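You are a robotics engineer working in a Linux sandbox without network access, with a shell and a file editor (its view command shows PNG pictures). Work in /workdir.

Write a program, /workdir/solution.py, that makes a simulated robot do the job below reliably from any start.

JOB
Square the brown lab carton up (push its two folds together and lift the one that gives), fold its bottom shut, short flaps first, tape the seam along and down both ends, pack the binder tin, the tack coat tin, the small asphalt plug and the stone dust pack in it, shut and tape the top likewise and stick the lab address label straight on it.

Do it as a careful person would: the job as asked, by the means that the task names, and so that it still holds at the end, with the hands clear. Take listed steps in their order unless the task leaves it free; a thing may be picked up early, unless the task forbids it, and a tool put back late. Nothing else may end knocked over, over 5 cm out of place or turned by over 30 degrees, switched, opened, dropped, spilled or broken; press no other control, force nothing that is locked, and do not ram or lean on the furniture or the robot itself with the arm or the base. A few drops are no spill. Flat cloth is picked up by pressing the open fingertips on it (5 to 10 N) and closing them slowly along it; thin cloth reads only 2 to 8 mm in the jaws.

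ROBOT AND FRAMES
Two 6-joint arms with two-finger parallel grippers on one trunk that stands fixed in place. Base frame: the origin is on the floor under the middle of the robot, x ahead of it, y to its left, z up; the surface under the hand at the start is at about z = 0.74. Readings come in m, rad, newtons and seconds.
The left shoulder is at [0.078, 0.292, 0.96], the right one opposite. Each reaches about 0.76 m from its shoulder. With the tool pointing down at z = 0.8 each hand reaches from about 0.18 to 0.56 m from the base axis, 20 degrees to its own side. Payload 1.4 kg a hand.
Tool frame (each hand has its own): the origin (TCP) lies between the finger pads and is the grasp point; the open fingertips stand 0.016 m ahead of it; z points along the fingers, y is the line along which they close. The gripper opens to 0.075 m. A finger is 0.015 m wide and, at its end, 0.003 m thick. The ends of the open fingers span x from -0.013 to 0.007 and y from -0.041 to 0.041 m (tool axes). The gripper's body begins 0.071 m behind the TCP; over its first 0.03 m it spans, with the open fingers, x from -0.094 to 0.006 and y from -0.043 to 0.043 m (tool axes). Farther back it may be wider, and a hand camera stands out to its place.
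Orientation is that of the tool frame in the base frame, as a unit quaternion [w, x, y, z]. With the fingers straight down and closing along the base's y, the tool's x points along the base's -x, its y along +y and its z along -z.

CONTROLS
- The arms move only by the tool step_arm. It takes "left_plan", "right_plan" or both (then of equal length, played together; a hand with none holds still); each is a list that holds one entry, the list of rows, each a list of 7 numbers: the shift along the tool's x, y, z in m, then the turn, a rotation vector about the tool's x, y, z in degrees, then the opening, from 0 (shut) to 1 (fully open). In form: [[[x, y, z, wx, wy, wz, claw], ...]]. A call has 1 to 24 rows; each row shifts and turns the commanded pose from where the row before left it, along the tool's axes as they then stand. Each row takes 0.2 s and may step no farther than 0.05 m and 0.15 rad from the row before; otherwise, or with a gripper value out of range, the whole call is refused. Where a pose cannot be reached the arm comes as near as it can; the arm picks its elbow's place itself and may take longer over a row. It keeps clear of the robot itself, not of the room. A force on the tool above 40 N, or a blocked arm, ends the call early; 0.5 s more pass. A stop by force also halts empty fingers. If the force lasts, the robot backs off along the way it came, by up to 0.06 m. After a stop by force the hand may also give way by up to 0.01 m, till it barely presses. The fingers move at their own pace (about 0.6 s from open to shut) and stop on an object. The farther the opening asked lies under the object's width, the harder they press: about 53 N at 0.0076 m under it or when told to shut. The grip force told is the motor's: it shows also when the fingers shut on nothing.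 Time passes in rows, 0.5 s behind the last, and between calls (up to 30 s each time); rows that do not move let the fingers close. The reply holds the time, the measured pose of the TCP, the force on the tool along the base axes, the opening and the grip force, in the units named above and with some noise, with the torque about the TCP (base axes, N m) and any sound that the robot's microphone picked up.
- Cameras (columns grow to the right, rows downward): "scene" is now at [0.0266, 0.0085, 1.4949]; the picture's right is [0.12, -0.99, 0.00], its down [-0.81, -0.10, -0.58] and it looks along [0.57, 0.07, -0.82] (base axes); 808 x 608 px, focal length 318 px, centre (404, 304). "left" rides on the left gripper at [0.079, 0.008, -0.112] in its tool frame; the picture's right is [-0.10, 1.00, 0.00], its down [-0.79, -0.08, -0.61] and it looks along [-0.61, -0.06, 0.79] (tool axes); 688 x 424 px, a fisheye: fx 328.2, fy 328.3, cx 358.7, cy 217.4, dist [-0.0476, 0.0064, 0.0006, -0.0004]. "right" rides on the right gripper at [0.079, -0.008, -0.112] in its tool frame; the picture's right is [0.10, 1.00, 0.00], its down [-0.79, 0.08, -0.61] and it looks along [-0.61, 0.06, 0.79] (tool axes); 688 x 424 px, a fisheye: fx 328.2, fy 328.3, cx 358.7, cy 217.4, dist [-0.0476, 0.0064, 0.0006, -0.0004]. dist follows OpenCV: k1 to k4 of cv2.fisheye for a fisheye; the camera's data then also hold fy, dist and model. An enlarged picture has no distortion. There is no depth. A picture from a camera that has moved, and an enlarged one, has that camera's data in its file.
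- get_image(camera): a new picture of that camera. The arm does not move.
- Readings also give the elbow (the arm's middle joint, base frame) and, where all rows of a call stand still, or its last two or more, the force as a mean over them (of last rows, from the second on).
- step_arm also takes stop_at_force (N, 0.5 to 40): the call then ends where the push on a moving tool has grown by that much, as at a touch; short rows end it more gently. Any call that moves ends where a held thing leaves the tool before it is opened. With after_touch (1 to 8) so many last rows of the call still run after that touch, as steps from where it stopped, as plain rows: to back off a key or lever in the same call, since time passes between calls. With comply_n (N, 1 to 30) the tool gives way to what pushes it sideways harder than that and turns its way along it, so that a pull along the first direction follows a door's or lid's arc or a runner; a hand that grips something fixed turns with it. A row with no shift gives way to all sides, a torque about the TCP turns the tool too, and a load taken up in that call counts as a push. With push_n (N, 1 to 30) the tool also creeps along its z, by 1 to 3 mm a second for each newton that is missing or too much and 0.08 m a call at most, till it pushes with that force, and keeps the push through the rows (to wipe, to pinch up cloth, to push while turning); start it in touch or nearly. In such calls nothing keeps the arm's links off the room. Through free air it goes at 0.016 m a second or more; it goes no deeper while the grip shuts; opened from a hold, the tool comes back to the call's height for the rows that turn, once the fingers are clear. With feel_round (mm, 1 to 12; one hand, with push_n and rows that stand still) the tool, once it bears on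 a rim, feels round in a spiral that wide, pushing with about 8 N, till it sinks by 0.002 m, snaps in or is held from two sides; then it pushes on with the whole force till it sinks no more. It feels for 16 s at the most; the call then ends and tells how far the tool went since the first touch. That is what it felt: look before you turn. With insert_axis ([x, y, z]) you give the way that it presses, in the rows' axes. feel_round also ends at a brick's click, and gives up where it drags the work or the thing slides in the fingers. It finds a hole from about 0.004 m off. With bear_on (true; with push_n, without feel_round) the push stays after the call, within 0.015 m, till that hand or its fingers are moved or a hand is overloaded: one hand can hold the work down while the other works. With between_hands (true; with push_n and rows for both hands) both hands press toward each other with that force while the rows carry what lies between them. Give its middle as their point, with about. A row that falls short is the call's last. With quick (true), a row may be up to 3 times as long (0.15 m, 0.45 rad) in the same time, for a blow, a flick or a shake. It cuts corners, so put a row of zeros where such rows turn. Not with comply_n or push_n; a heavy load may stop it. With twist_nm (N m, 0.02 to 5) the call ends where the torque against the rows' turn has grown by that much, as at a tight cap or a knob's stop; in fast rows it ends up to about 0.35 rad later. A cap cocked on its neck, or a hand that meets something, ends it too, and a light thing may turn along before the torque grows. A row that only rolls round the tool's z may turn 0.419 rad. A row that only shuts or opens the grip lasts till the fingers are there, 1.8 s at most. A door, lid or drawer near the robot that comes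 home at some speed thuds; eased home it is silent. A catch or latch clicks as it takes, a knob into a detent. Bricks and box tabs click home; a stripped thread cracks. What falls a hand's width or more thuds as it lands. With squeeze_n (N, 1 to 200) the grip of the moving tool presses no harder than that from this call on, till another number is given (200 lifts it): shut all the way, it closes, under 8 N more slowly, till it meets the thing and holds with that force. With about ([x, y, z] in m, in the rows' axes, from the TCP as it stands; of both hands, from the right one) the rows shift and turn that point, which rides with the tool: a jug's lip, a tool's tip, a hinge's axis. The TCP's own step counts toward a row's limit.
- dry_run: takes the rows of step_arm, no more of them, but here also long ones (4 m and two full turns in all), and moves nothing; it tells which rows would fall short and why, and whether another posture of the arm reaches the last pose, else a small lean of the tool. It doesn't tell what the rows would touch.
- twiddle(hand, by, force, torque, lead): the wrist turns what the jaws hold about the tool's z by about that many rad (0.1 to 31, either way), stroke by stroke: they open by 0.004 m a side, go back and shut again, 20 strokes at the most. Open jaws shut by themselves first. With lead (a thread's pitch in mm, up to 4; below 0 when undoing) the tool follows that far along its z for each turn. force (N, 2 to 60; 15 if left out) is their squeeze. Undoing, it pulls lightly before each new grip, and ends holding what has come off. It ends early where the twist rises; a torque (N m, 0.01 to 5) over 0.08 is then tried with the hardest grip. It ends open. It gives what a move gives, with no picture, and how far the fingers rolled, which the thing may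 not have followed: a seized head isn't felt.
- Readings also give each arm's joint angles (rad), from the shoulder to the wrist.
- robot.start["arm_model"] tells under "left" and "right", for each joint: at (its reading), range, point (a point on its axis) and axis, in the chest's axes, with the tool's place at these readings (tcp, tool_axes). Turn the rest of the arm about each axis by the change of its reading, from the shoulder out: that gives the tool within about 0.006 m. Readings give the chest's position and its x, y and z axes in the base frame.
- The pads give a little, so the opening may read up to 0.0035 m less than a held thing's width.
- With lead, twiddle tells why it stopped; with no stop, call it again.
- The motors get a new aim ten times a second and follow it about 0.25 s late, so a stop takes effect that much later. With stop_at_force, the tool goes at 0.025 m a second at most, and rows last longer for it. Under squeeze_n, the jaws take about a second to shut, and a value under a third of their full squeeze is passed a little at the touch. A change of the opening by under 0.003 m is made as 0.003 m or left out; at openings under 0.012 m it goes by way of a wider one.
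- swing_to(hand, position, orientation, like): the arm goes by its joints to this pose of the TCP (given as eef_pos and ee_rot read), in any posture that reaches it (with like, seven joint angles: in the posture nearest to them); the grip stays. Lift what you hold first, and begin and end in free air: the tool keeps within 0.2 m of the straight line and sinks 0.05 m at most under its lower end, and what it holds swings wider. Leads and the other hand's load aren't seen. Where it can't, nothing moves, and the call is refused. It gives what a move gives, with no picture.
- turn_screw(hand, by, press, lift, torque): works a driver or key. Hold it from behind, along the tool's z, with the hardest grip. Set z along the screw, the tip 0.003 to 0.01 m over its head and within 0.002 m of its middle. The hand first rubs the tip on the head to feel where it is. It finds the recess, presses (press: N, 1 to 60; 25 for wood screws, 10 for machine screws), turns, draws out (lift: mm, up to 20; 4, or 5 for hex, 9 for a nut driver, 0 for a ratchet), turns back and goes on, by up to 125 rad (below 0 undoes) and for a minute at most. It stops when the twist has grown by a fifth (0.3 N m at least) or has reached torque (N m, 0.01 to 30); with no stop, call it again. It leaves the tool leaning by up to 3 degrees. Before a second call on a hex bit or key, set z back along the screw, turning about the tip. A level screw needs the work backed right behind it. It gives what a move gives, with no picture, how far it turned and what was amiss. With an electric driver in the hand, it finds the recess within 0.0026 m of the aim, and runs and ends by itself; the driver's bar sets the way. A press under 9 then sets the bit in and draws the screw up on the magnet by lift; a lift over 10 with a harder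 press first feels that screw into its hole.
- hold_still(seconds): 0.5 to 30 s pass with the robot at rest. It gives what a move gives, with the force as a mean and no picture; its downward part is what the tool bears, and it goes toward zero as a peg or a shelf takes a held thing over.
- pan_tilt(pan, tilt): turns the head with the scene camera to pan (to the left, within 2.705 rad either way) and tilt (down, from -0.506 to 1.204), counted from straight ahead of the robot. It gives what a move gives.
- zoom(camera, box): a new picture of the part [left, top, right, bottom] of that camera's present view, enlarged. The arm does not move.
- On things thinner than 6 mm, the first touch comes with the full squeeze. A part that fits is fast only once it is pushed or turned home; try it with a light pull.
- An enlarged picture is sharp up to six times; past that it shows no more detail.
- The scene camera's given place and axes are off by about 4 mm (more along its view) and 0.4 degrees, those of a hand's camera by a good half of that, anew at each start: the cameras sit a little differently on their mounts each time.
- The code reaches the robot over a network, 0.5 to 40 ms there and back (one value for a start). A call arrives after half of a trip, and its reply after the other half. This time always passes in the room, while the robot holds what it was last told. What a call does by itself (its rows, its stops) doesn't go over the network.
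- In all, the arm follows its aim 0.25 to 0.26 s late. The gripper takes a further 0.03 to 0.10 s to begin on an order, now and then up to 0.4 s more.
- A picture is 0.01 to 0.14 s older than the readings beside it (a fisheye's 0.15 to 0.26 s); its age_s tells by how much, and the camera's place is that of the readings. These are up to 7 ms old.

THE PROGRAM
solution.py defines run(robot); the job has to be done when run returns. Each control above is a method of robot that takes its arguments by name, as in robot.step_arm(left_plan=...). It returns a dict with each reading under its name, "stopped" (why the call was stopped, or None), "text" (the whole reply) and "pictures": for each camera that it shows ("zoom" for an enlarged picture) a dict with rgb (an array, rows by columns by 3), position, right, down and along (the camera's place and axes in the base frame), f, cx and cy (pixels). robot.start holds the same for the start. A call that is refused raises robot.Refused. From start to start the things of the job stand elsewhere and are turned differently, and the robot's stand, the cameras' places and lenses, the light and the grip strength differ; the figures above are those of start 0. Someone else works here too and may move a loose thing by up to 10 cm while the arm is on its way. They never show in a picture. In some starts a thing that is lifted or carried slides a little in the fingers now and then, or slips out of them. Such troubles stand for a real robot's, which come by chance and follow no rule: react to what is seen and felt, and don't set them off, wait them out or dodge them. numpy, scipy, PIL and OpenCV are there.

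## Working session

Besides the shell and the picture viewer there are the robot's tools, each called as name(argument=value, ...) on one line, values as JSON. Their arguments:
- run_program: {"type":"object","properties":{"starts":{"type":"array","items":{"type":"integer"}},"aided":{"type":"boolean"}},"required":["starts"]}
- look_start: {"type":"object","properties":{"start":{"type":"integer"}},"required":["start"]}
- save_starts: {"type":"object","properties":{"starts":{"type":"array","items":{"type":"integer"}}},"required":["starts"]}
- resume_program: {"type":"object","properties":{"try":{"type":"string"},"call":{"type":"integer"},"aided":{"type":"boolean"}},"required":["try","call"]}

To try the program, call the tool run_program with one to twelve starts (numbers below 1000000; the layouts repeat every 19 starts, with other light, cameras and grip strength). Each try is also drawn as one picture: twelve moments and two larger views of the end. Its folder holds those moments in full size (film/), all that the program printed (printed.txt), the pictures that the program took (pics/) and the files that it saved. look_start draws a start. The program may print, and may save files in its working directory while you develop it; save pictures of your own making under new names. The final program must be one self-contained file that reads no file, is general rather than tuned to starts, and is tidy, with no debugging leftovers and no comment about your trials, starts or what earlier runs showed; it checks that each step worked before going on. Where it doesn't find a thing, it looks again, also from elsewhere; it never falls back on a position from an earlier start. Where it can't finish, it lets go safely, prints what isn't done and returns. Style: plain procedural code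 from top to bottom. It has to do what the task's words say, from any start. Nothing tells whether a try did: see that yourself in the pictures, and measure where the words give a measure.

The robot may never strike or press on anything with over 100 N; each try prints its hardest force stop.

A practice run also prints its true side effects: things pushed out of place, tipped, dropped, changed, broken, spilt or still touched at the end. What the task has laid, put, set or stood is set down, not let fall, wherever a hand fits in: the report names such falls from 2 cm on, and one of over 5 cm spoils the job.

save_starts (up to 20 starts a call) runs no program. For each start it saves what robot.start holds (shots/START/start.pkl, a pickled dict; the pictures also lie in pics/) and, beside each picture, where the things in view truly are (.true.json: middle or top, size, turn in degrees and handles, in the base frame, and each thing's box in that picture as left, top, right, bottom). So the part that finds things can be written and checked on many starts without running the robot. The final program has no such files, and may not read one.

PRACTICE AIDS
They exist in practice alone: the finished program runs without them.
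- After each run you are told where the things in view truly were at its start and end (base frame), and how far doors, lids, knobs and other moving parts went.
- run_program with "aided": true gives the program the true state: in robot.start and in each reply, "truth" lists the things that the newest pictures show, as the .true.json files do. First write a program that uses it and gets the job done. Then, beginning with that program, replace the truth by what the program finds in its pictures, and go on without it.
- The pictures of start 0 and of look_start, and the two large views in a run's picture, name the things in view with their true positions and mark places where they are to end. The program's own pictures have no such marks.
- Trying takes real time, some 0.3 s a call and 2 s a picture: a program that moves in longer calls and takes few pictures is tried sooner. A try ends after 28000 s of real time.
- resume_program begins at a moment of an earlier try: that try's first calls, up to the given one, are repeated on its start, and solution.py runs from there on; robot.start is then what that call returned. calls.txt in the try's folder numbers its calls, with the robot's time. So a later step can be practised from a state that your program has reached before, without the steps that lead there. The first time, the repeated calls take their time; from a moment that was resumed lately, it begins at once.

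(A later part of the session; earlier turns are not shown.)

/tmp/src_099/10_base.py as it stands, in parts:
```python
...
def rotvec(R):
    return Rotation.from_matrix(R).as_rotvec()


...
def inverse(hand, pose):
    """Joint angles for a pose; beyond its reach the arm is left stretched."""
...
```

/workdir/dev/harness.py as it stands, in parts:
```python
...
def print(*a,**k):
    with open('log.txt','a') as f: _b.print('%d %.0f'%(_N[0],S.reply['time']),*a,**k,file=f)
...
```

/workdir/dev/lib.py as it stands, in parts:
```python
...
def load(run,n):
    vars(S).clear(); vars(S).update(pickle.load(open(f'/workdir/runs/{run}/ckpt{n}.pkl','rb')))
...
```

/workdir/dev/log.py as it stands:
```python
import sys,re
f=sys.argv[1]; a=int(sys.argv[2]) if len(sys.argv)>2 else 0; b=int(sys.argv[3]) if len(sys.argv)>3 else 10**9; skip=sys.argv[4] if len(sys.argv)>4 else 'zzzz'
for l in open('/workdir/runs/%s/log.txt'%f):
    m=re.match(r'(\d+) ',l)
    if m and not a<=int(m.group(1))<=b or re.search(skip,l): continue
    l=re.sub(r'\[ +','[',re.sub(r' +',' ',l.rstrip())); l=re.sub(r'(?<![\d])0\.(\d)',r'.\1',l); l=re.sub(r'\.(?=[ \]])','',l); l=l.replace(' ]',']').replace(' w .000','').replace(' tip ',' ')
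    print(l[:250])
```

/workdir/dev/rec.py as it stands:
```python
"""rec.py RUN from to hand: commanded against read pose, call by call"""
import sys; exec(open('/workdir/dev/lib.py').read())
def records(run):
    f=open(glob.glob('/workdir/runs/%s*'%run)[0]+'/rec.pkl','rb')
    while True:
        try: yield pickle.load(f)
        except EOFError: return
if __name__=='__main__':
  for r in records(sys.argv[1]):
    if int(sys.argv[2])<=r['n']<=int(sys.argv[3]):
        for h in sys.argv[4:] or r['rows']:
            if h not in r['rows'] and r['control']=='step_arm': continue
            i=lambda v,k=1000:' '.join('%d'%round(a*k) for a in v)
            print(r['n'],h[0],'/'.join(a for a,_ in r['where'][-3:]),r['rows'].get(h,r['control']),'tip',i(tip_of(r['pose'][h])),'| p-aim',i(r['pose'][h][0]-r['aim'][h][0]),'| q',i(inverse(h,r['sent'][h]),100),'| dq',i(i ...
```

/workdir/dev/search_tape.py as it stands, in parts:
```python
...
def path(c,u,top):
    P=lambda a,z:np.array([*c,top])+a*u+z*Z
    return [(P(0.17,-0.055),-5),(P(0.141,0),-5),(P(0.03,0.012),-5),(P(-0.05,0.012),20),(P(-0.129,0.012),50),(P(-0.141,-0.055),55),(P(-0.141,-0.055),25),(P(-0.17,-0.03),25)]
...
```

View /tmp/s.png

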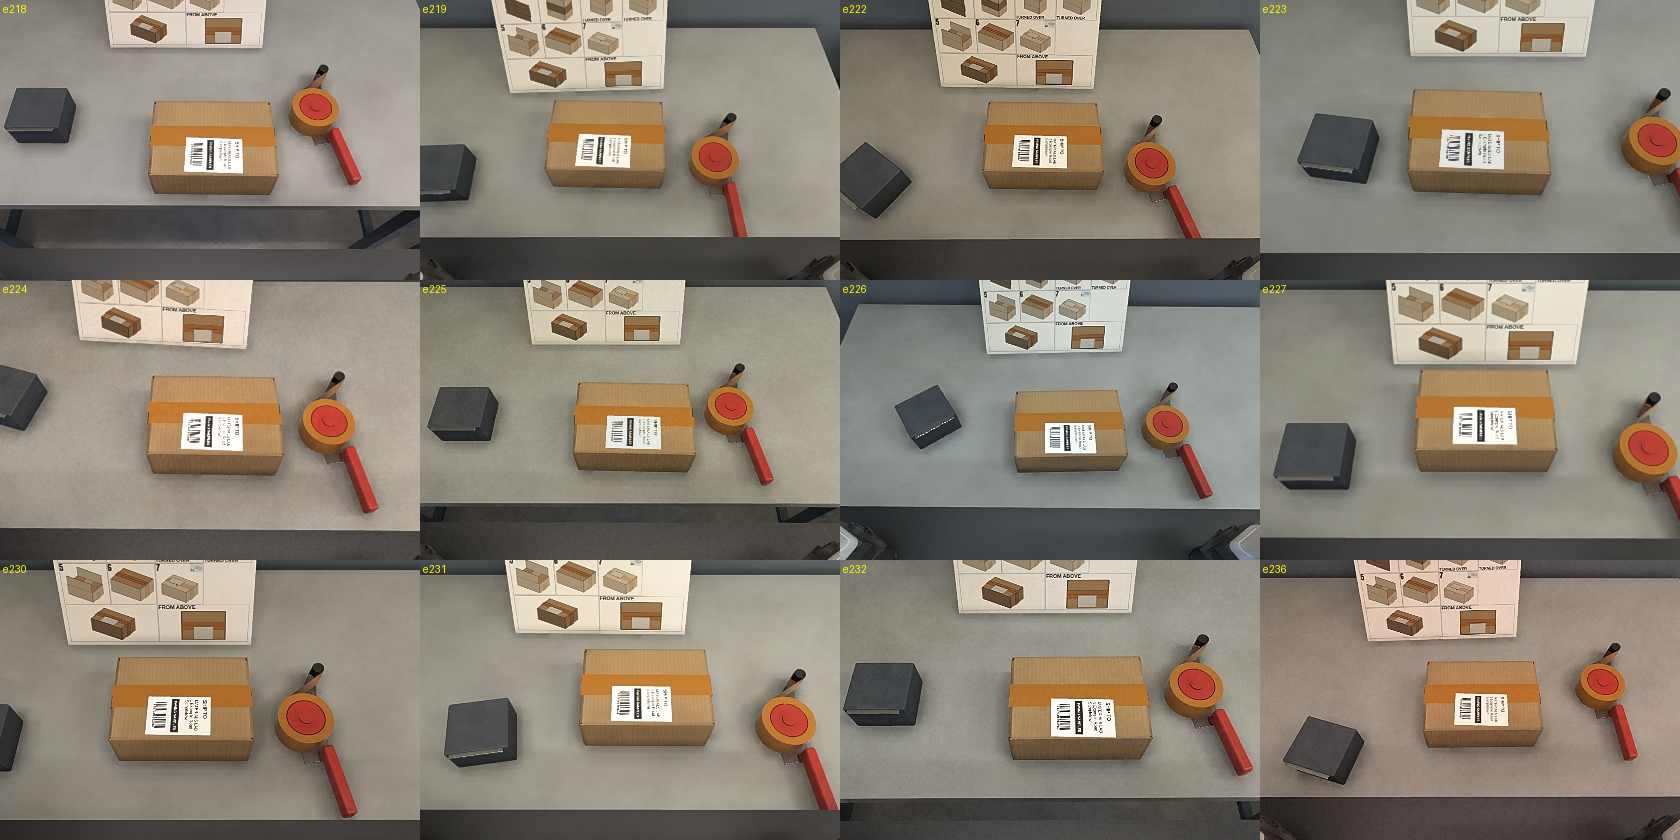

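```bash
cd /workdir && for a in "222 118 140" "223 116 135" "230 118 140" "224 345 365" "225 408 430" "232 370 392"; do set -- $a; echo "--- $1"; python3 dev/log.py 103_start$1 $2 $3 | cut -c1-150 | grep -v "carton \(lying\|upright\)"; done
```

```text
--- 222
127 145 keep_in_reach: the tack coat tin was not gripped
132 152 seen scene tack coat tin err [-.3 1.6] share .95 vis 1.00
133 152 seen scene tack coat tin err [-.3 1.6] share .95 vis 1.00
134 152 seen scene tack coat tin err [-.3 1.6] share .95 vis 1.00
134 152 == step 7 keep the small asphalt plug within reach cpu 13
136 152 seen scene small asphalt plug err [-1.5 -.9] share .88 vis 1.00
136 152 == step 8 keep the stone dust pack within reach cpu 13
138 152 seen scene stone dust pack err [-.5 -2] 1.5 share .88 vis 1.00
138 152 == step 9 square the carton up cpu 14
--- 223
124 138 keep_in_reach: the binder tin was not gripped
129 147 seen scene binder tin err [-0 -1] share .90 vis 1.00
130 147 seen scene binder tin err [.3 -1.1] share .90 vis 1.00
130 147 choose put the binder tin down (.50 -.43 -40) 10
133 153 seen right binder tin err [0 -1.9] share .90 vis 1.00
--- 230
127 144 keep_in_reach: the tack coat tin was not gripped
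132 153 seen scene tack coat tin err [-.5 1.4] share .94 vis 1.00
133 153 seen scene tack coat tin err [-.4 1.2] share .93 vis 1.00
134 153 seen scene tack coat tin err [-.4 1.2] share .93 vis 1.00
134 153 == step 7 keep the small asphalt plug within reach cpu 13
136 153 seen scene small asphalt plug err [-1.5 0] share .87 vis 1.00
136 153 choose put the small asphalt plug down (.50 .34 37) 10
139 161 seen left small asphalt plug err [-2.2 1.9] share .98 vis 1.00
--- 224
346 607 seen left binder tin err [1.2 -.2] share .52 vis 1.00
353 621 pack: the binder tin was not gripped
358 629 seen scene binder tin err [.7 -1.2] share .89 vis 1.00
359 629 choose put the carton (.39 -.12 -90) 147
361 629 seen scene binder tin err [.6 -1.1] share .89 vis 1.00
361 629 choose put the binder tin down (.30 .10 3) 9
364 636 seen left binder tin err [1.4 .1] share .89 vis 1.00
--- 225
417 707 pack: the stone dust pack was not gripped
422 713 seen scene stone dust pack err [-1.8 -2.3] 1.5 share .88 vis 1.00
423 713 choose put the carton (.39 -.12 -90) 153
425 713 seen scene stone dust pack err [-1.1 -2.3] 1.5 share .89 vis 1.00
425 713 choose put the stone dust pack down (.27 .09 -105) 7
428 721 seen left stone dust pack err [-6.3 -.9] 2.4 share .85 vis 1.00
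--- 232
371 635 == step 14 pack the binder tin cpu 30
373 635 choose put the carton (.39 -.12 -90) 111
375 635 seen scene binder tin err [-.1 -1.3] share .93 vis 1.00
375 635 choose put the binder tin down (.26 .07 -81) 8
378 642 seen left binder tin err [-2 -.4] share .86 vis 1.00
381 646 pack: a hand is held up
386 654 seen scene binder tin err [-.1 -1.1] share .92 vis 1.00
387 654 seen scene binder tin err [0 -1.1] share .92 vis 1.00
388 654 choose put the carton (.39 -.12 -90) 111
390 654 seen scene binder tin err [0 -1] share .92 vis 1.00
390 654 choose put the binder tin down (.26 .07 -76) 8
```

```bash
cd /workdir && for a in "219 690 712" "224 285 310" "224 632 700" "224 755 785"; do set -- $a; echo "--- $1"; python3 dev/log.py 103_start$1 $2 $3 | cut -c1-220 | grep -v "roller"; done
```

```text
--- 219
695 1166 !! stopped stopped in row 16 (left hand): the arm was blocked (hand on something outside); the commanded pose is now the measured one
697 1167 !! at [('tape_seam', 1927), ('move', 581), ('play', 2465)] ('left', array([.447, -.122, .848]), [-2.4, 1.6, .6]) ('right', array([.421, .207, .889]), [3.6, 10.0, -8.5])
698 1167 tape_seam: the move was stopped: stopped in row 16 (left hand): the arm was blocked (hand on something outside); the commanded pose is now the measured one
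--- 224
291 501 !! stopped stopped in row 20 (right hand): the arm was blocked; the commanded pose is now the measured one
293 503 !! at [('roll', 1887), ('move', 581), ('play', 2465)] ('left', array([.203, .524, 1.035]), [-.4, .0, .5]) ('right', array([.42 , -.27 , 1.158]), [-.8, .6, -7.4])
294 503 tape_seam: the move was stopped: stopped in row 20 (right hand): the arm was blocked; the commanded pose is now the measured one
305 526 carton on flaps [.406 -.146] -91.8 fold 90.0 share .96 err [4.6 .9] -1.4 wall 89 bot -,91,-,90 top -,0,-,-
306 526 taped scene True
309 531 taped left True
--- 224
632 1083 choose hold the long flaps [[.41 -.077 .86] z[-.01 -.57 -.82]] 345
638 1095 carton upright [.41 -.142] -90.4 fold 90.0 share .96 err [4.6 3] .4 wall 89 bot 90,90,90,90 top 95,90,90,90
638 1095 choose tape the left wall [7 85 -.02 -.012 -20] 27
638 1095 choose tape the seam .02 94
640 1106 !! stopped stopped in row 17 (right hand): the arm was blocked; the commanded pose is now the measured one
642 1107 !! at [('tape_seam', 1907), ('travel', 629), ('play', 2465)] ('left', array([.406, -.086, .865]), [1.7, -1.2, 3.3]) ('right', array([.412, -.369, .95]), [-.8, .6, 1.5])
643 1107 tape_seam: the move was stopped: stopped in row 17 (right hand): the arm was blocked; the commanded pose is now the measured one
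658 1138 seen scene gun err [2 3.1] 1.2 share .99 vis .73
659 1138 seen scene gun err [2.2 2.8] 1.7 share .99 vis .73
661 1138 carton upright [.409 -.148] -91.1 fold 90.0 share .92 err [1.5 -.9] .3 wall 89 bot -,-,-,- top -,88,53,-
661 1138 choose put the carton (.41 -.15 -90) 127
664 1143 seen right gun err [-8.7 -9.6] -.3 share .74 vis .53
670 1150 regauge [-.4 -1.9 -3.2] -.3 t0 ripheard: ripheard: snap
671 1152 choose hold the long flaps [[.41 -.079 .86] z[-.01 -.57 -.82]] 334
677 1164 carton upright [.409 -.145] -91.4 fold 90.0 share .96 err [3.2 1.6] -.6 wall 89 bot 90,90,90,90 top 95,90,90,90
677 1164 choose tape the left wall [7 85 -.02 -.012 -20] 26
677 1164 choose tape the seam .02 96
679 1174 !! stopped stopped in row 17 (right hand): the arm was blocked; the commanded pose is now the measured one
681 1176 !! at [('tape_seam', 1907), ('travel', 629), ('play', 2465)] ('left', array([.406, -.088, .865]), [.1, .3, 2.8]) ('right', array([.408, -.373, .949]), [1.3, .0, -7.1])
682 1176 tape_seam: the move was stopped: stopped in row 17 (right hand): the arm was blocked; the commanded pose is now the measured one
697 1206 seen scene gun err [3 3.1] 1.0 share .99 vis .71
698 1206 seen scene gun err [2.9 3.2] .8 share .98 vis .71
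700 1206 carton upright [.41 -.148] -91.2 fold 90.0 share .92 err [2.4 -.9] .2 wall 89 bot -,-,-,- top -,88,53,-
700 1206 choose put the carton (.41 -.15 -90) 127
--- 224
762 1326 !! stopped stopped in row 20 (right hand): the arm was blocked; the commanded pose is now the measured one
764 1328 !! at [('roll', 1887), ('move', 581), ('play', 2465)] ('left', array([.203, .525, 1.036]), [.2, -.4, .1]) ('right', array([.416, -.276, 1.073]), [-.5, -.3, -6.2])
765 1328 tape_seam: the move was stopped: stopped in row 20 (right hand): the arm was blocked; the commanded pose is now the measured one
776 1350 carton upright [.41 -.148] -90.8 fold 90.0 share .96 err [2.4 -.4] .6 wall 89 bot -,-,-,- top -,92,90,-
777 1350 taped scene True
781 1358 taped left True
784 1363 taped right True
784 1363 == step 20 stick the label on it cpu 52
```

```bash
cd /workdir && python3 dev/log.py 103_start224 55 64 | grep solved | cut -c1-330; for a in "288 296" "638 644" "759 766"; do python3 dev/rec.py 103_start224 $a right | cut -c1-150; done; echo; python3 dev/rec.py 103_start219 688 700 | cut -c1-150; for a in "222 114 128" "223 112 125" "230 114 128" "232 376 382"; do set -- $a; echo "--- $1"; python3 dev/log.py 103_start$1 $2 $3 | cut -c1-150;  python3 dev/rec.py 103_start$1 $2 $3 | cut -c1-140 | tail -7; done
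```

```text
61 57 solved 18 [-.5 .2 -1.3 1.2 6.6 1.8] (array([-.1, -.7, -0 , -.5, 0 , 1.5]), array([-3., 2., -0., 2., 2., 2., 1., -0., -1])) (array([-.6, .3, -.9, 5.7, .1, 3.8]), array([10., -2., 1., 2., -0., 4., 3., 1., 1]))
288 r tape_seam/roll/move 24 tip 420 117 1086 | p-aim 0 42 -95 | q 118 28 142 -32 -116 -46 | dq 4 24 11 -27 -5 -17 | F 0 1 -5 w22 right joints allow a
289 r tape_seam/roll/move 9 tip 420 77 1180 | p-aim -1 2 -1 | q 118 28 142 -32 -116 -46 | dq 0 3 3 3 0 2 | F -2 0 -6 w22 right joints allow a turn abo
291 r tape_seam/roll/move 20 tip 419 -270 1154 | p-aim -2 1 -28 | q 19 -71 221 -22 -18 -8 | dq 1 3 4 20 -2 1 | F 0 0 -2 w22 right joints allow a turn 
292 r move/take_stock/anchor swing_to tip 419 -270 1154 | p-aim -2 1 -28 | q 19 -71 221 -22 -18 -8 | dq 1 3 4 20 -1 1 | F 0 0 -3 w22 stops so far: 1
293 r move/take_stock/anchor swing_to tip 420 -270 1158 | p-aim 1 0 4 | q 20 -70 222 -13 -19 -8 | dq 0 2 3 10 -1 1 | F -1 1 -7 w22 stops so far: 1
295 r _run_code/withdraw/move 9 tip 419 -269 1246 | p-aim 0 0 8 | q 21 -58 184 12 -20 -8 | dq 0 1 3 8 0 1 | F -2 0 -8 w22 right joints allow a turn ab
296 r withdraw/put_down/travel 24 tip 466 -509 1039 | p-aim 198 147 234 | q -118 59 167 75 7 140 | dq 67 -51 -5 -17 -15 -72 | F -7 2 -9 w22 right join
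639 r _run_code/tape_seam/travel 24 tip 425 -502 954 | p-aim 11 -127 -10 | q -39 -28 298 -143 39 1 | dq -28 13 -56 113 -13 50 | F 2 -2 -6 w22 right jo
640 r _run_code/tape_seam/travel 17 tip 411 -368 946 | p-aim -6 1 -25 | q -39 -28 298 -143 39 1 | dq 0 3 3 20 0 1 | F 0 1 -2 w22 right joints allow a 
641 r travel/take_stock/anchor swing_to tip 411 -368 946 | p-aim -6 1 -25 | q -39 -28 298 -143 39 1 | dq 0 3 3 20 0 1 | F 0 1 -2 w22 stops so far: 2
642 r travel/take_stock/anchor swing_to tip 412 -369 950 | p-aim 1 -1 3 | q -39 -27 299 -134 39 1 | dq 0 2 2 10 0 1 | F -1 1 2 w22 stops so far: 2
759 r tape_seam/roll/move 24 tip 424 86 1066 | p-aim 1 15 -30 | q 117 31 172 -67 -117 -47 | dq 1 12 2 -6 -2 -4 | F 1 3 -6 w22 right joints allow a tur
760 r tape_seam/roll/move 3 tip 424 73 1095 | p-aim 1 3 -2 | q 117 31 172 -67 -117 -47 | dq 0 4 2 2 -1 2 | F -2 -6 -8 w22 right joints allow a turn ab
762 r tape_seam/roll/move 20 tip 415 -276 1069 | p-aim -2 -1 -29 | q 19 -77 257 -52 -19 -8 | dq 0 4 4 19 0 1 | F 0 2 -1 w22 right joints allow a turn 
763 r move/take_stock/anchor swing_to tip 415 -276 1069 | p-aim -2 -1 -29 | q 19 -77 257 -52 -19 -8 | dq 0 4 4 19 0 1 | F 0 0 -3 w22 stops so far: 4
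764 r move/take_stock/anchor swing_to tip 416 -276 1073 | p-aim 1 0 3 | q 19 -75 258 -44 -19 -8 | dq 0 2 3 10 0 1 | F 0 0 -6 w22 stops so far: 4
766 r _run_code/withdraw/move 9 tip 417 -275 1160 | p-aim 1 1 7 | q 19 -72 225 -16 -19 -8 | dq 0 1 3 9 1 1 | F -1 0 -8 w22 right joints allow a turn a

688 r tape_seam/roll/move 2 tip 424 157 914 | p-aim 3 -1 21 | q 120 115 129 -92 -119 -135 | dq 0 -1 1 7 0 -6 | F -3 -6 3 w22 right joints allow a turn
690 r tape_seam/roll/move 12 tip 421 202 906 | p-aim 0 -1 10 | q 123 133 89 -69 -122 -142 | dq 0 1 2 -1 -1 5 | F -2 -6 -3 w22 right joints allow a tur
692 r tape_seam/roll/move 3 tip 422 210 903 | p-aim 0 -1 11 | q 123 140 77 -63 -122 -152 | dq 0 2 1 1 -1 6 | F 0 0 -4 w22 right joints allow a turn ab
694 l _run_code/tape_seam/travel 15 tip 447 -123 878 | p-aim 1 1 1 | q -83 79 118 75 -21 182 | dq 0 0 -1 0 0 0 | F -2 3 2 w0 left joints allow a turn 
695 l _run_code/tape_seam/move 16 tip 448 -122 847 | p-aim 39 -55 68 | q -81 89 130 82 -18 179 | dq -1 -7 -6 -17 -2 3 | F 0 -1 -1 w0 left joints allow
699 l _run_code/withdraw/move 9 tip 447 -121 921 | p-aim -1 1 -6 | q -82 78 100 94 -20 182 | dq 0 0 2 -1 0 0 | F -6 5 -3 w0 left joints allow a turn a
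700 l withdraw/park/travel 24 tip 311 517 1156 | p-aim 103 -9 118 | q 96 -13 167 131 -3 2 | dq -29 9 -47 2 -4 33 | F 2 1 4 w0 left joints allow a turn
--- 222
114 124 seen scene tack coat tin err [-.3 1.5] share .94 vis 1.00
114 124 choose put the tack coat tin down (.55 -.37 -12) 10
117 130 seen right tack coat tin err [.7 -2.5] share .94 vis 1.00
127 145 keep_in_reach: the tack coat tin was not gripped
121 r take/settle/move 1 tip 552 -271 759 | p-aim 4 2 18 | q 3 100 122 68 6 -3 | dq 0 -3 -3 4 0 0 | F -3 0 5 w75 right joints allow a turn a
122 r take/settle/move 1 tip 552 -272 758 | p-aim 7 1 24 | q 3 101 124 66 6 -3 | dq 0 -3 -4 6 -1 0 | F 6 1 10 w75 right joints allow a turn 
123 r take/settle/move 1 tip 551 -272 755 | p-aim 8 0 27 | q 3 101 126 64 7 -3 | dq 1 -4 -3 5 -2 0 | F 0 2 10 w75 right joints allow a turn 
124 r take/settle/move 1 tip 550 -271 754 | p-aim 10 0 29 | q 3 102 125 65 8 -3 | dq 1 -5 -2 4 -3 0 | F -2 1 10 w75 right joints allow a tur
125 r take_item/take/grip 4 tip 547 -274 740 | p-aim 6 -3 15 | q 3 102 125 65 8 -3 | dq 0 -2 -1 2 -1 0 | F -2 0 4 w0 right joints allow a tu
127 r take_item/take/grip 4 tip 546 -256 742 | p-aim 6 14 17 | q 3 102 125 65 8 -3 | dq 2 -2 -2 2 3 1 | F 0 3 5 w75 right joints allow a tur
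128 r _run_code/withdraw/move 11 tip 544 -255 818 | p-aim -2 1 -4 | q 5 89 111 90 11 -2 | dq 0 1 0 0 0 0 | F 2 0 -1 w75 right joints allow a
--- 223
112 116 seen scene binder tin err [-.2 -1.4] share .90 vis 1.00
112 116 choose put the binder tin down (.55 -.43 -45) 9
115 124 seen right binder tin err [-1.3 -2.8] share .52 vis 1.00
124 138 keep_in_reach: the binder tin was not gripped
118 r take/settle/move 1 tip 555 -14 753 | p-aim 0 2 2 | q 51 117 87 66 2 -2 | dq 0 0 -1 1 0 0 | F -5 -3 1 w75 right joints allow a turn abo
119 r take/settle/move 1 tip 550 -18 744 | p-aim -3 -1 -5 | q 51 117 89 65 2 -2 | dq 0 0 2 -1 0 0 | F 5 3 -1 w75 right joints allow a turn a
120 r take/settle/move 1 tip 555 -14 755 | p-aim -1 0 -2 | q 51 117 86 67 2 -2 | dq 0 0 0 0 0 0 | F 0 0 -2 w75 right joints allow a turn abo
121 r take/settle/move 1 tip 554 -15 753 | p-aim 0 0 -1 | q 51 116 88 66 2 -2 | dq 0 1 -1 0 0 0 | F 3 2 0 w75 right joints allow a turn abou
122 r take_item/take/grip 4 tip 554 -15 754 | p-aim 0 0 -1 | q 51 116 88 66 2 -2 | dq 0 0 0 0 0 0 | F 0 -1 0 w0 right joints allow a turn ab
124 r take_item/take/grip 4 tip 554 -15 754 | p-aim 0 0 -1 | q 51 116 88 66 2 -2 | dq 0 0 0 0 0 0 | F 0 1 1 w75 right joints allow a turn ab
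125 r _run_code/withdraw/move 9 tip 554 -16 827 | p-aim 0 -1 -7 | q 51 110 68 92 2 -2 | dq 0 1 0 0 0 0 | F -4 -2 -1 w75 right joints allow a
--- 230
114 121 seen scene tack coat tin err [-.2 1.3] share .93 vis 1.00
114 121 choose put the tack coat tin down (.55 -.37 -19) 10
117 128 seen right tack coat tin err [-2.9 -3.7] share .90 vis 1.00
127 144 keep_in_reach: the tack coat tin was not gripped
121 r take/settle/move 1 tip 569 -211 767 | p-aim 10 2 36 | q 18 105 115 64 1 3 | dq 0 -6 -3 5 -1 0 | F -7 -1 10 w75 right joints allow a tu
122 r take/settle/move 1 tip 570 -211 766 | p-aim 18 2 50 | q 17 108 116 63 1 3 | dq 0 -9 -4 5 -2 0 | F 2 2 16 w75 right joints allow a turn
123 r take/settle/move 1 tip 569 -211 765 | p-aim 25 1 63 | q 17 111 116 62 3 3 | dq 1 -11 -4 5 -4 0 | F -6 0 19 w75 right joints allow a tu
124 r take/settle/move 1 tip 569 -211 764 | p-aim 32 2 74 | q 17 113 117 62 4 3 | dq 1 -14 -5 5 -5 0 | F -4 2 22 w75 right joints allow a tu
125 r take_item/take/grip 4 tip 585 -229 764 | p-aim 47 -17 74 | q 17 113 117 62 4 3 | dq -2 -12 -6 2 -8 -2 | F -5 -3 19 w0 right joints all
127 r take_item/take/grip 4 tip 583 -202 763 | p-aim 45 10 74 | q 17 113 117 62 4 3 | dq 1 -13 -5 0 -3 -1 | F -4 2 19 w75 right joints allow
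128 r _run_code/withdraw/move 17 tip 580 -203 838 | p-aim -2 -1 -5 | q 19 92 95 87 1 3 | dq 0 0 1 -1 0 0 | F -2 1 -2 w75 right joints allow 
--- 232
378 642 seen left binder tin err [-2 -.4] share .86 vis 1.00
381 646 pack: a hand is held up
376 l take_item/take/travel 17 tip 648 331 818 | p-aim -2 0 1 | q 4 84 136 16 2 2 | dq 0 -1 1 0 0 0 | F -7 0 1 w75 left joints allow a turn 
379 l take_item/take/move 3 tip 657 332 792 | p-aim -2 0 1 | q 5 93 132 12 2 3 | dq 0 -1 1 0 0 0 | F -6 -1 2 w75 left joints allow a turn ab
380 l take/settle/move 1 tip 660 334 792 | p-aim -2 1 2 | q 5 93 131 11 2 3 | dq 0 -1 1 0 0 0 | F -11 -1 2 w75 left joints allow a turn abou
381 l take/shift/move 7 tip 687 334 775 | p-aim 10 0 19 | q 5 106 123 8 2 3 | dq 0 -2 0 -2 0 0 | F -11 -1 5 w75 left joints allow a turn abo
382 l _run_code/withdraw/move 11 tip 684 334 848 | p-aim -3 0 -7 | q 5 91 113 27 2 3 | dq 0 0 2 -2 0 0 | F 0 0 -2 w75 left joints allow a tu
```

```bash
cd /workdir && cat > /tmp/blk.py <<'EOF'
exec(open('/workdir/dev/lib.py').read())
import os
rows=[]
for d in sorted(glob.glob('/workdir/runs/09[2-9]_*')+glob.glob('/workdir/runs/103_*')):
    if not os.path.exists(d+'/rec.pkl') or not os.path.exists(d+'/ckpt3.pkl'): continue
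    err=pickle.load(open(d+'/ckpt3.pkl','rb'))['error']
    f=open(d+'/rec.pkl','rb'); R=[]
    try:
        while 1: R.append(pickle.load(f))
    except EOFError: pass
    for i,r in enumerate(R):
        if r['control']!='step_arm': continue
        blk=[l for l in r['text'] if 'blocked' in l]
        for h in r['rows']:
            if r['rows'][h]==24 and not blk: continue
            if blk and h not in blk[0]: continue
            dq=inverse(h,r['read'][h])-inverse(h,r['sent'][h]); dp=np.linalg.norm(r['read'][h][0]-r['sent'][h][0]); da=np.linalg.norm(rotvec(r['read'][h][1].T@r['sent'][h][1]))
            tp=np.linalg.norm(r['pose'][h][0]-r['sent'][h][0]); ta=np.linalg.norm(rotvec(r['pose'][h][1].T@r['sent'][h][1]))
            rows.append((d[-12:],r['n'],h,r['where'][-3:-1],bool(blk),blk and 'outside' in blk[0],dq,dp,da,tp,ta,err[h][:6]))
pickle.dump(rows,open('/tmp/blk.pkl','wb'))
def show(x): print(x[0],x[1],x[2][0],[w[0] for w in x[3]],'BLK' if x[4] else '', 'out' if x[5] else '',(x[6]*100).round(),'dp %.0f da %.2f tp %.0f ta %.2f'%(x[7]*1000,x[8],x[9]*1000,x[10]),np.degrees(x[11]).round(0))
for x in rows:
    if x[4]: show(x)
print('unblocked, largest true angle')
for x in sorted([x for x in rows if not x[4]],key=lambda x:-x[10])[:6]: show(x)
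print('unblocked, largest true dist')
for x in sorted([x for x in rows if not x[4]],key=lambda x:-x[9])[:6]: show(x)
print('unblocked, largest read dist')
for x in sorted([x for x in rows if not x[4]],key=lambda x:-x[7])[:4]: show(x)
print('unblocked, largest +dq3')
for x in sorted([x for x in rows if not x[4]],key=lambda x:-x[6][3]-x[11][3])[:6]: show(x)
EOF
python3 /tmp/blk.py
```

```text
093_start194 719 r ['take', 'settle'] BLK out [ -1. -21.  -8.  31.  11.  -1.] dp 121 da 0.11 tp 119 ta 0.14 [-1. -1. -0.  0.  2.  1.]
093_start194 749 r ['take', 'settle'] BLK out [ -1. -21.  -9.  30.  12.  -2.] dp 121 da 0.12 tp 119 ta 0.15 [-1. -1. -0.  0.  2.  1.]
093_start194 777 r ['take', 'settle'] BLK out [ -1. -20. -10.  30.  13.  -2.] dp 121 da 0.13 tp 119 ta 0.16 [-1. -1. -0.  0.  2.  1.]
103_start219 695 l ['_run_code', 'tape_seam'] BLK out [ -1.  -7.  -6. -17.  -2.   3.] dp 95 da 0.31 tp 100 ta 0.35 [-0. -1. -0. -3.  2. -1.]
103_start224 291 r ['tape_seam', 'roll'] BLK  [ 1.  3.  4. 20. -2.  1.] dp 79 da 0.27 tp 107 ta 0.39 [-1.  0. -1.  6.  0.  4.]
103_start224 640 r ['_run_code', 'tape_seam'] BLK  [-0.  3.  3. 20.  0.  1.] dp 70 da 0.27 tp 96 ta 0.43 [-1.  0. -1.  6.  0.  4.]
103_start224 679 r ['_run_code', 'tape_seam'] BLK  [-0.  3.  3. 21.  1.  1.] dp 69 da 0.27 tp 96 ta 0.43 [-1.  0. -1.  6.  0.  4.]
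103_start224 762 r ['tape_seam', 'roll'] BLK  [-0.  4.  4. 19. -0.  1.] dp 79 da 0.27 tp 108 ta 0.40 [-1.  0. -1.  6.  0.  4.]
unblocked, largest true angle
093_start191 475 l ['withdraw', 'park']   [ -77.  139. -123.   -4.  -89.  108.] dp 501 da 2.05 tp 499 ta 2.01 [ 1. -1.  0.  4.  0. -0.]
103_start218 581 r ['_run_code', 'pack']   [-70.  24.  -9. -20.  -7.  96.] dp 263 da 1.67 tp 263 ta 1.69 [ 0. -0. -1.  4. -1.  1.]
099_start213 478 r ['_run_code', 'pack']   [ 51.  27.  -1. -53. -12. -58.] dp 273 da 1.11 tp 270 ta 1.08 [-0. -1. -1.  1.  2.  1.]
099_start214 682 l ['_run_code', 'tape_seam']   [ -1.  -7.  -5. -16.  -4.   3.] dp 85 da 0.29 tp 99 ta 0.38 [ 1. -1. -1. -5.  1. -1.]
099_start214 279 l ['tape_seam', 'hold_long_flaps']   [ -0. -10.  -7. -10.  -9.   1.] dp 87 da 0.29 tp 96 ta 0.38 [ 1. -1. -1. -5.  1. -1.]
099_start214 309 l ['_run_code', 'tape_seam']   [ -1.  -6.  -5. -15.  -4.   3.] dp 79 da 0.28 tp 94 ta 0.37 [ 1. -1. -1. -5.  1. -1.]
unblocked, largest true dist
093_start191 475 l ['withdraw', 'park']   [ -77.  139. -123.   -4.  -89.  108.] dp 501 da 2.05 tp 499 ta 2.01 [ 1. -1.  0.  4.  0. -0.]
099_start213 478 r ['_run_code', 'pack']   [ 51.  27.  -1. -53. -12. -58.] dp 273 da 1.11 tp 270 ta 1.08 [-0. -1. -1.  1.  2.  1.]
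099_start191 467 r ['_run_code', 'pack']   [ 49.  41. -21. -22.  -7.  63.] dp 249 da 0.16 tp 263 ta 0.16 [-1. -0.  0. -3.  3. -1.]
103_start218 581 r ['_run_code', 'pack']   [-70.  24.  -9. -20.  -7.  96.] dp 263 da 1.67 tp 263 ta 1.69 [ 0. -0. -1.  4. -1.  1.]
099_start209 554 r ['move_item', 'put_down']   [ 18.  50. -86.  37.   0.   0.] dp 163 da 0.18 tp 163 ta 0.25 [ 0. -1.  1.  2. -2. -5.]
099_start214 682 l ['_run_code', 'tape_seam']   [ -1.  -7.  -5. -16.  -4.   3.] dp 85 da 0.29 tp 99 ta 0.38 [ 1. -1. -1. -5.  1. -1.]
unblocked, largest read dist
093_start191 475 l ['withdraw', 'park']   [ -77.  139. -123.   -4.  -89.  108.] dp 501 da 2.05 tp 499 ta 2.01 [ 1. -1.  0.  4.  0. -0.]
099_start213 478 r ['_run_code', 'pack']   [ 51.  27.  -1. -53. -12. -58.] dp 273 da 1.11 tp 270 ta 1.08 [-0. -1. -1.  1.  2.  1.]
103_start218 581 r ['_run_code', 'pack']   [-70.  24.  -9. -20.  -7.  96.] dp 263 da 1.67 tp 263 ta 1.69 [ 0. -0. -1.  4. -1.  1.]
099_start191 467 r ['_run_code', 'pack']   [ 49.  41. -21. -22.  -7.  63.] dp 249 da 0.16 tp 263 ta 0.16 [-1. -0.  0. -3.  3. -1.]
unblocked, largest +dq3
099_start209 554 r ['move_item', 'put_down']   [ 18.  50. -86.  37.   0.   0.] dp 163 da 0.18 tp 163 ta 0.25 [ 0. -1.  1.  2. -2. -5.]
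096_start205 254 r ['_run_code', 'tape_seam']   [-0.  2.  2. 11. -1.  1.] dp 40 da 0.15 tp 76 ta 0.31 [-0. -1. -1.  6.  0.  4.]
093_start194 747 r ['take', 'settle']   [ -1. -17.  -7.  20.   7.  -1.] dp 96 da 0.08 tp 93 ta 0.11 [-1. -1. -0.  0.  2.  1.]
093_start194 717 r ['take', 'settle']   [ -0. -17.  -5.  20.   7.  -0.] dp 96 da 0.07 tp 93 ta 0.10 [-1. -1. -0.  0.  2.  1.]
094_start205 613 r ['_run_code', 'tape_seam']   [ 0.  2.  2. 10. -1.  0.] dp 37 da 0.14 tp 71 ta 0.29 [-0. -1. -1.  6.  0.  4.]
094_start205 243 r ['_run_code', 'tape_seam']   [-0.  3.  2. 10. -0.  1.] dp 41 da 0.15 tp 76 ta 0.31 [-0. -1. -1.  6.  0.  4.]
```

```bash
cd /workdir && cat > /tmp/blk2.py <<'EOF'
import pickle,numpy as np
rows=pickle.load(open('/tmp/blk.pkl','rb'))
def show(x): print(x[0],x[1],x[2][0],[w for w in x[3]][-1],'BLK' if x[4] else '',(x[6]*100).round(1),'dp %.0f da %.3f tp %.0f ta %.3f'%(x[7]*1000,x[8],x[9]*1000,x[10]))
for x in rows:
    if x[0]=='103_start224' and x[2]=='right' and x[10]>0.26: show(x)
print()
for x in rows:
    if x[0]=='094_start205' and x[2]=='right' and x[10]>0.28: show(x)
E={x[0][-3:]:x[11] for x in rows if x[2]=='right'}
print(sorted(round(float(np.degrees(e[3])),1) for e in E.values()))
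E={x[0][-3:]:x[11] for x in rows if x[2]=='left'}
print(sorted(round(float(np.degrees(e[3])),1) for e in E.values()))
EOF
python3 /tmp/blk2.py; sed -n '286,296p;638,644p' runs/103_start224/calls.txt; python3 - <<'EOF'
import pickle
f=open('/workdir/runs/103_start224/rec.pkl','rb')
try:
    while 1:
        r=pickle.load(f)
        if r['n'] in (291,640): print(r['text'])
except EOFError: pass
EOF
```

```text
103_start224 247 r ('tape_seam', 1907)  [-0.3  2.1  2.3  9.7  0.3  0.8] dp 40 da 0.144 tp 69 ta 0.308
103_start224 249 r ('roll', 1887)  [ -2.7   1.7   1.8   7.7  -8.3 -10. ] dp 42 da 0.174 tp 69 ta 0.266
103_start224 253 r ('roll', 1887)  [-1.1  1.7  3.1  9.9  1.6  1.4] dp 45 da 0.148 tp 76 ta 0.292
103_start224 291 r ('roll', 1887) BLK [ 1.1  3.4  4.2 19.5 -1.6  0.8] dp 79 da 0.270 tp 107 ta 0.394
103_start224 640 r ('tape_seam', 1907) BLK [-0.3  3.2  3.2 20.4  0.2  0.9] dp 70 da 0.271 tp 96 ta 0.430
103_start224 647 r ('withdraw', 1316)  [-0.1  1.4  2.9  9.4  0.1  0.6] dp 40 da 0.139 tp 67 ta 0.302
103_start224 679 r ('tape_seam', 1907) BLK [-0.4  3.   3.1 20.6  0.5  0.6] dp 69 da 0.270 tp 96 ta 0.428
103_start224 686 r ('withdraw', 1316)  [ 0.5  1.6  3.3  8.5 -0.4  0.6] dp 40 da 0.136 tp 68 ta 0.299
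103_start224 718 r ('tape_seam', 1907)  [-0.1  2.5  1.8  8.6 -0.4  1.1] dp 35 da 0.133 tp 63 ta 0.297
103_start224 724 r ('roll', 1887)  [-0.4  2.1  3.1  8.5  0.4  0.5] dp 43 da 0.137 tp 73 ta 0.279
103_start224 762 r ('roll', 1887) BLK [-0.3  4.2  4.  19.2 -0.   1.2] dp 79 da 0.273 tp 108 ta 0.396

094_start205 243 r ('tape_seam', 1904)  [-0.3  2.9  1.9  9.7 -0.1  1. ] dp 41 da 0.149 tp 76 ta 0.306
094_start205 247 r ('roll', 1884)  [-0.6  2.   3.6  9.1  0.5  1.2] dp 47 da 0.147 tp 83 ta 0.283
094_start205 613 r ('tape_seam', 1904)  [ 0.1  1.6  1.9 10.  -0.5  0.5] dp 37 da 0.137 tp 71 ta 0.291
[-3.8, -3.7, -3.5, -3.4, -2.6, -2.0, -1.8, -1.7, -1.5, -1.3, -1.1, -0.6, -0.5, -0.4, -0.3, -0.2, -0.1, -0.1, 0.0, 0.3, 0.7, 0.8, 1.0, 1.3, 1.4, 1.5, 1.6, 2.5, 2.6, 4.0, 4.1, 5.7, 5.9]
[-6.2, -5.3, -3.3, -3.3, -2.5, -2.3, -1.9, -1.9, -1.9, -1.8, -0.9, -0.5, -0.3, -0.2, -0.0, -0.0, -0.0, 0.2, 0.3, 0.4, 0.4, 0.7, 1.0, 1.2, 1.4, 1.9, 2.0, 2.2, 2.4, 2.7, 2.8, 3.7, 3.8]
286 487.5 s step_arm
287 488.3 s swing_to
288 493.6 s step_arm
289 495.9 s step_arm
290 496.0 s get_image
291 501.1 s step_arm
292 501.8 s swing_to
293 502.6 s swing_to
294 502.6 s get_image
295 505.0 s step_arm
296 510.8 s step_arm
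638 1095.4 s zoom
639 1101.2 s step_arm
640 1105.7 s step_arm
641 1106.4 s swing_to
642 1107.2 s swing_to
643 1107.2 s get_image
644 1109.6 s step_arm
["right joints allow a turn about the tool's z of: [2.094, -1.92]", 'stops so far: 1', 'stopped in row 20 (right hand): the arm was blocked; the commanded pose is now the measured one']
["right joints allow a turn about the tool's z of: [0.873, -1.047]", 'stops so far: 2', 'stopped in row 17 (right hand): the arm was blocked; the commanded pose is now the measured one']
```

```bash
cd /workdir; ls; wc -l src/*; cat src/26_motion.py
```

```text
__pycache__
dev
pics
runs
shots
solution.py
src
start0
   220 src/10_base.py
   137 src/20_shapes.py
   128 src/24_room.py
   155 src/26_motion.py
   183 src/30_pictures.py
   239 src/40_finding.py
   139 src/50_calibrate.py
   237 src/60_handling.py
   156 src/65_squaring.py
   130 src/70_turning.py
   216 src/75_closing.py
   168 src/80_packing.py
   154 src/85_label.py
    59 src/90_run.py
  2321 total
# ---------------------------------------------------------------- driving the arms

PARK = {hand: (np.array([0.2, 0.52 * side, 1.05]), tool(55 * side, 20)) for hand, side in SIDE.items()}


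def ask(control, **arguments):
    reply = getattr(S.robot, control)(**arguments)
    if "left_eef_pos" in reply:
        S.reply = reply
    S.heard += " ".join(line for line in reply["text"].split("\n") if line.startswith("heard"))
    return reply


def wait(seconds):
    for _ in range(int(np.ceil(seconds / 30))):
        ask("hold_still", seconds=seconds / np.ceil(seconds / 30))


def read_pose(reply, hand):
    return np.array(reply[hand + "_eef_pos"]), Rotation.from_quat(np.roll(reply[hand + "_ee_rot"], -1)).as_matrix()


def burden(hand, q):
    """The torques that the load in a hand puts on the joints."""
    if not S.held[hand]:
        return np.zeros(6)
    p, R = forward(hand, q)
    return -S.held[hand].weight * levers(hand, q, p + R @ S.held[hand].centre)[:, 2]


def pose(hand):
    """Where the tool truly is."""
    q = inverse(hand, read_pose(S.reply, hand))
    return true_pose(hand, q + burden(hand, q) * GIVE, S.error[hand])


def tip(hand):
    return tip_of(pose(hand))


def width(hand):
    return S.reply[hand + "_grip_width"]


def command(hand, aim):
    """What to ask of the robot for the tool to get to an aim; never a joint's end or a stretched elbow."""
    q = motor_angles(hand, aim)
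    q -= burden(hand, q) * (1 / STIFFNESS + GIVE)
    q += max(0, FORE_BEND + 0.16 - q[2]) * np.array([0, -0.5, 1, -0.5, 0, 0])
    return forward(hand, np.clip(q, LOW + 0.01, HIGH - 0.01))


def anchor(hand, aim):
    """Rows are steps from the commanded pose, which a stop or a joint's end leaves unknown: set it anew."""
    S.aim[hand] = aim
    p, R = S.sent[hand] = command(hand, aim)
    with suppress(S.robot.Refused):
        ask("swing_to", hand=hand, position=p.tolist(), like=list(S.reply[hand + "_joint angles"]),
            orientation=np.roll(Rotation.from_matrix(R).as_quat(), 1).tolist())


def take_stock():
    for hand in SIDE:
        anchor(hand, pose(hand))


def play(paths, **options):
    """Send a pose per row for each hand."""
    rows = {hand: [] for hand in paths}
    for k in range(max(map(len, paths.values()))):
        aims = {hand: eased(hand, path[min(k, len(path) - 1)]) for hand, path in paths.items()}
        goals = {hand: command(hand, aim) for hand, aim in aims.items()}
        count = max(rows_between(S.sent[hand], goal, 0.049, 0.148) for hand, goal in goals.items())
        for hand, goal in goals.items():
            (p, R), whole = S.sent[hand], S.sent[hand]
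            for q, Q in (between(whole, goal, (i + 1) / count) for i in range(count)):
                rows[hand].append([*(R.T @ (q - p)).tolist(), *np.degrees(rotvec(R.T @ Q)).tolist(), S.claw[hand] / OPEN])
                p, R = q, Q
            S.sent[hand], S.aim[hand] = goal, aims[hand]
    for k in range(0, max(map(len, rows.values())), 24):
        reply = ask("step_arm", **{hand + "_plan": [plan[k:k + 24]] for hand, plan in rows.items()}, **options)
        short = [line for line in reply["text"].split("\n") if "out of reach" in line or "would meet" in line]
        if reply["stopped"] or short:
            take_stock()
            raise Trouble(f"the move was stopped: {reply['stopped'] or short[0]}")


def move(ways, step=0.01, turn=0.08, **options):
    """Both hands in step, in straight lines through their lists of poses."""
    paths, last = {hand: [] for hand in ways}, dict(S.aim)
    for poses in zip(*ways.values()):
        count = max(rows_between(last[hand], goal, step, turn) for hand, goal in zip(ways, poses))
        for hand, goal in zip(ways, poses):
            paths[hand] += [between(last[hand], goal, (k + 1) / count) for k in range(count)]
            last[hand] = goal
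    play(paths, **options)


def together(*stops):
    """Ways for move() from poses that the hands are to pass at the same time."""
    return {hand: [stop[hand] for stop in stops] for hand in stops[0]}


def shift(hand, by, step=0.01):
    move({hand: [moved(S.aim[hand], by)]}, step)


def grip(hand, opening, **options):
    S.claw[hand] = opening
    play({hand: [S.aim[hand]] * 4}, **options)


def settle(goals, tolerance=0.0012):
    """Nudge the aims until the soft arms have truly got to these poses."""
    for _ in range(4):
        misses = {hand: (goal[0] - pose(hand)[0], goal[1] @ pose(hand)[1].T) for hand, goal in goals.items()}
        nudges = {hand: [(S.aim[hand][0] + way, turn @ S.aim[hand][1])] for hand, (way, turn) in misses.items()
                  if np.abs(way).max() > tolerance}
        if not nudges:
            return
        if max(np.linalg.norm(way) for way, _ in misses.values()) > 0.018:
            raise Trouble("a hand is held up")
        move(nudges, 0.02)


def travel(goals, opening=None):
    """Through free air to a pose for one or both hands, together if they can't meet."""
    goals = {hand: eased(hand, goal) for hand, goal in goals.items()}
    for hand in goals:
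        if opening is not None and not S.held[hand]:
            S.claw[hand] = opening
    if len(goals) == 2:
        paths = {hand: route(hand, S.aim[hand], goal) for hand, goal in goals.items()}
        if all(paths.values()):
            least = min(0.02, between_arms(S.aim) - 0.005, between_arms(goals) - 0.005)
            if all(between_arms({hand: path[min(k, len(path) - 1)] for hand, path in paths.items()}) > least
                   for k in range(max(map(len, paths.values())))):
                return play(paths)
    for order in (list(goals), list(goals)[::-1])[:len(goals)]:
        places, paths = dict(S.aim), {}
        for hand in order:
            paths[hand], places[hand] = route(hand, places[hand], goals[hand], places[OTHER[hand]]), goals[hand]
        if all(paths.values()):
            return [play({hand: paths[hand]}) for hand in order]
    raise Trouble("no free way was found for the arm")


def park(*hands):
    away = {hand: PARK[hand] for hand in hands or SIDE if np.linalg.norm(S.aim[hand][0] - PARK[hand][0]) > 0.005}
    if away:
        travel(away)
    for hand in away:
        anchor(hand, S.aim[hand])
```

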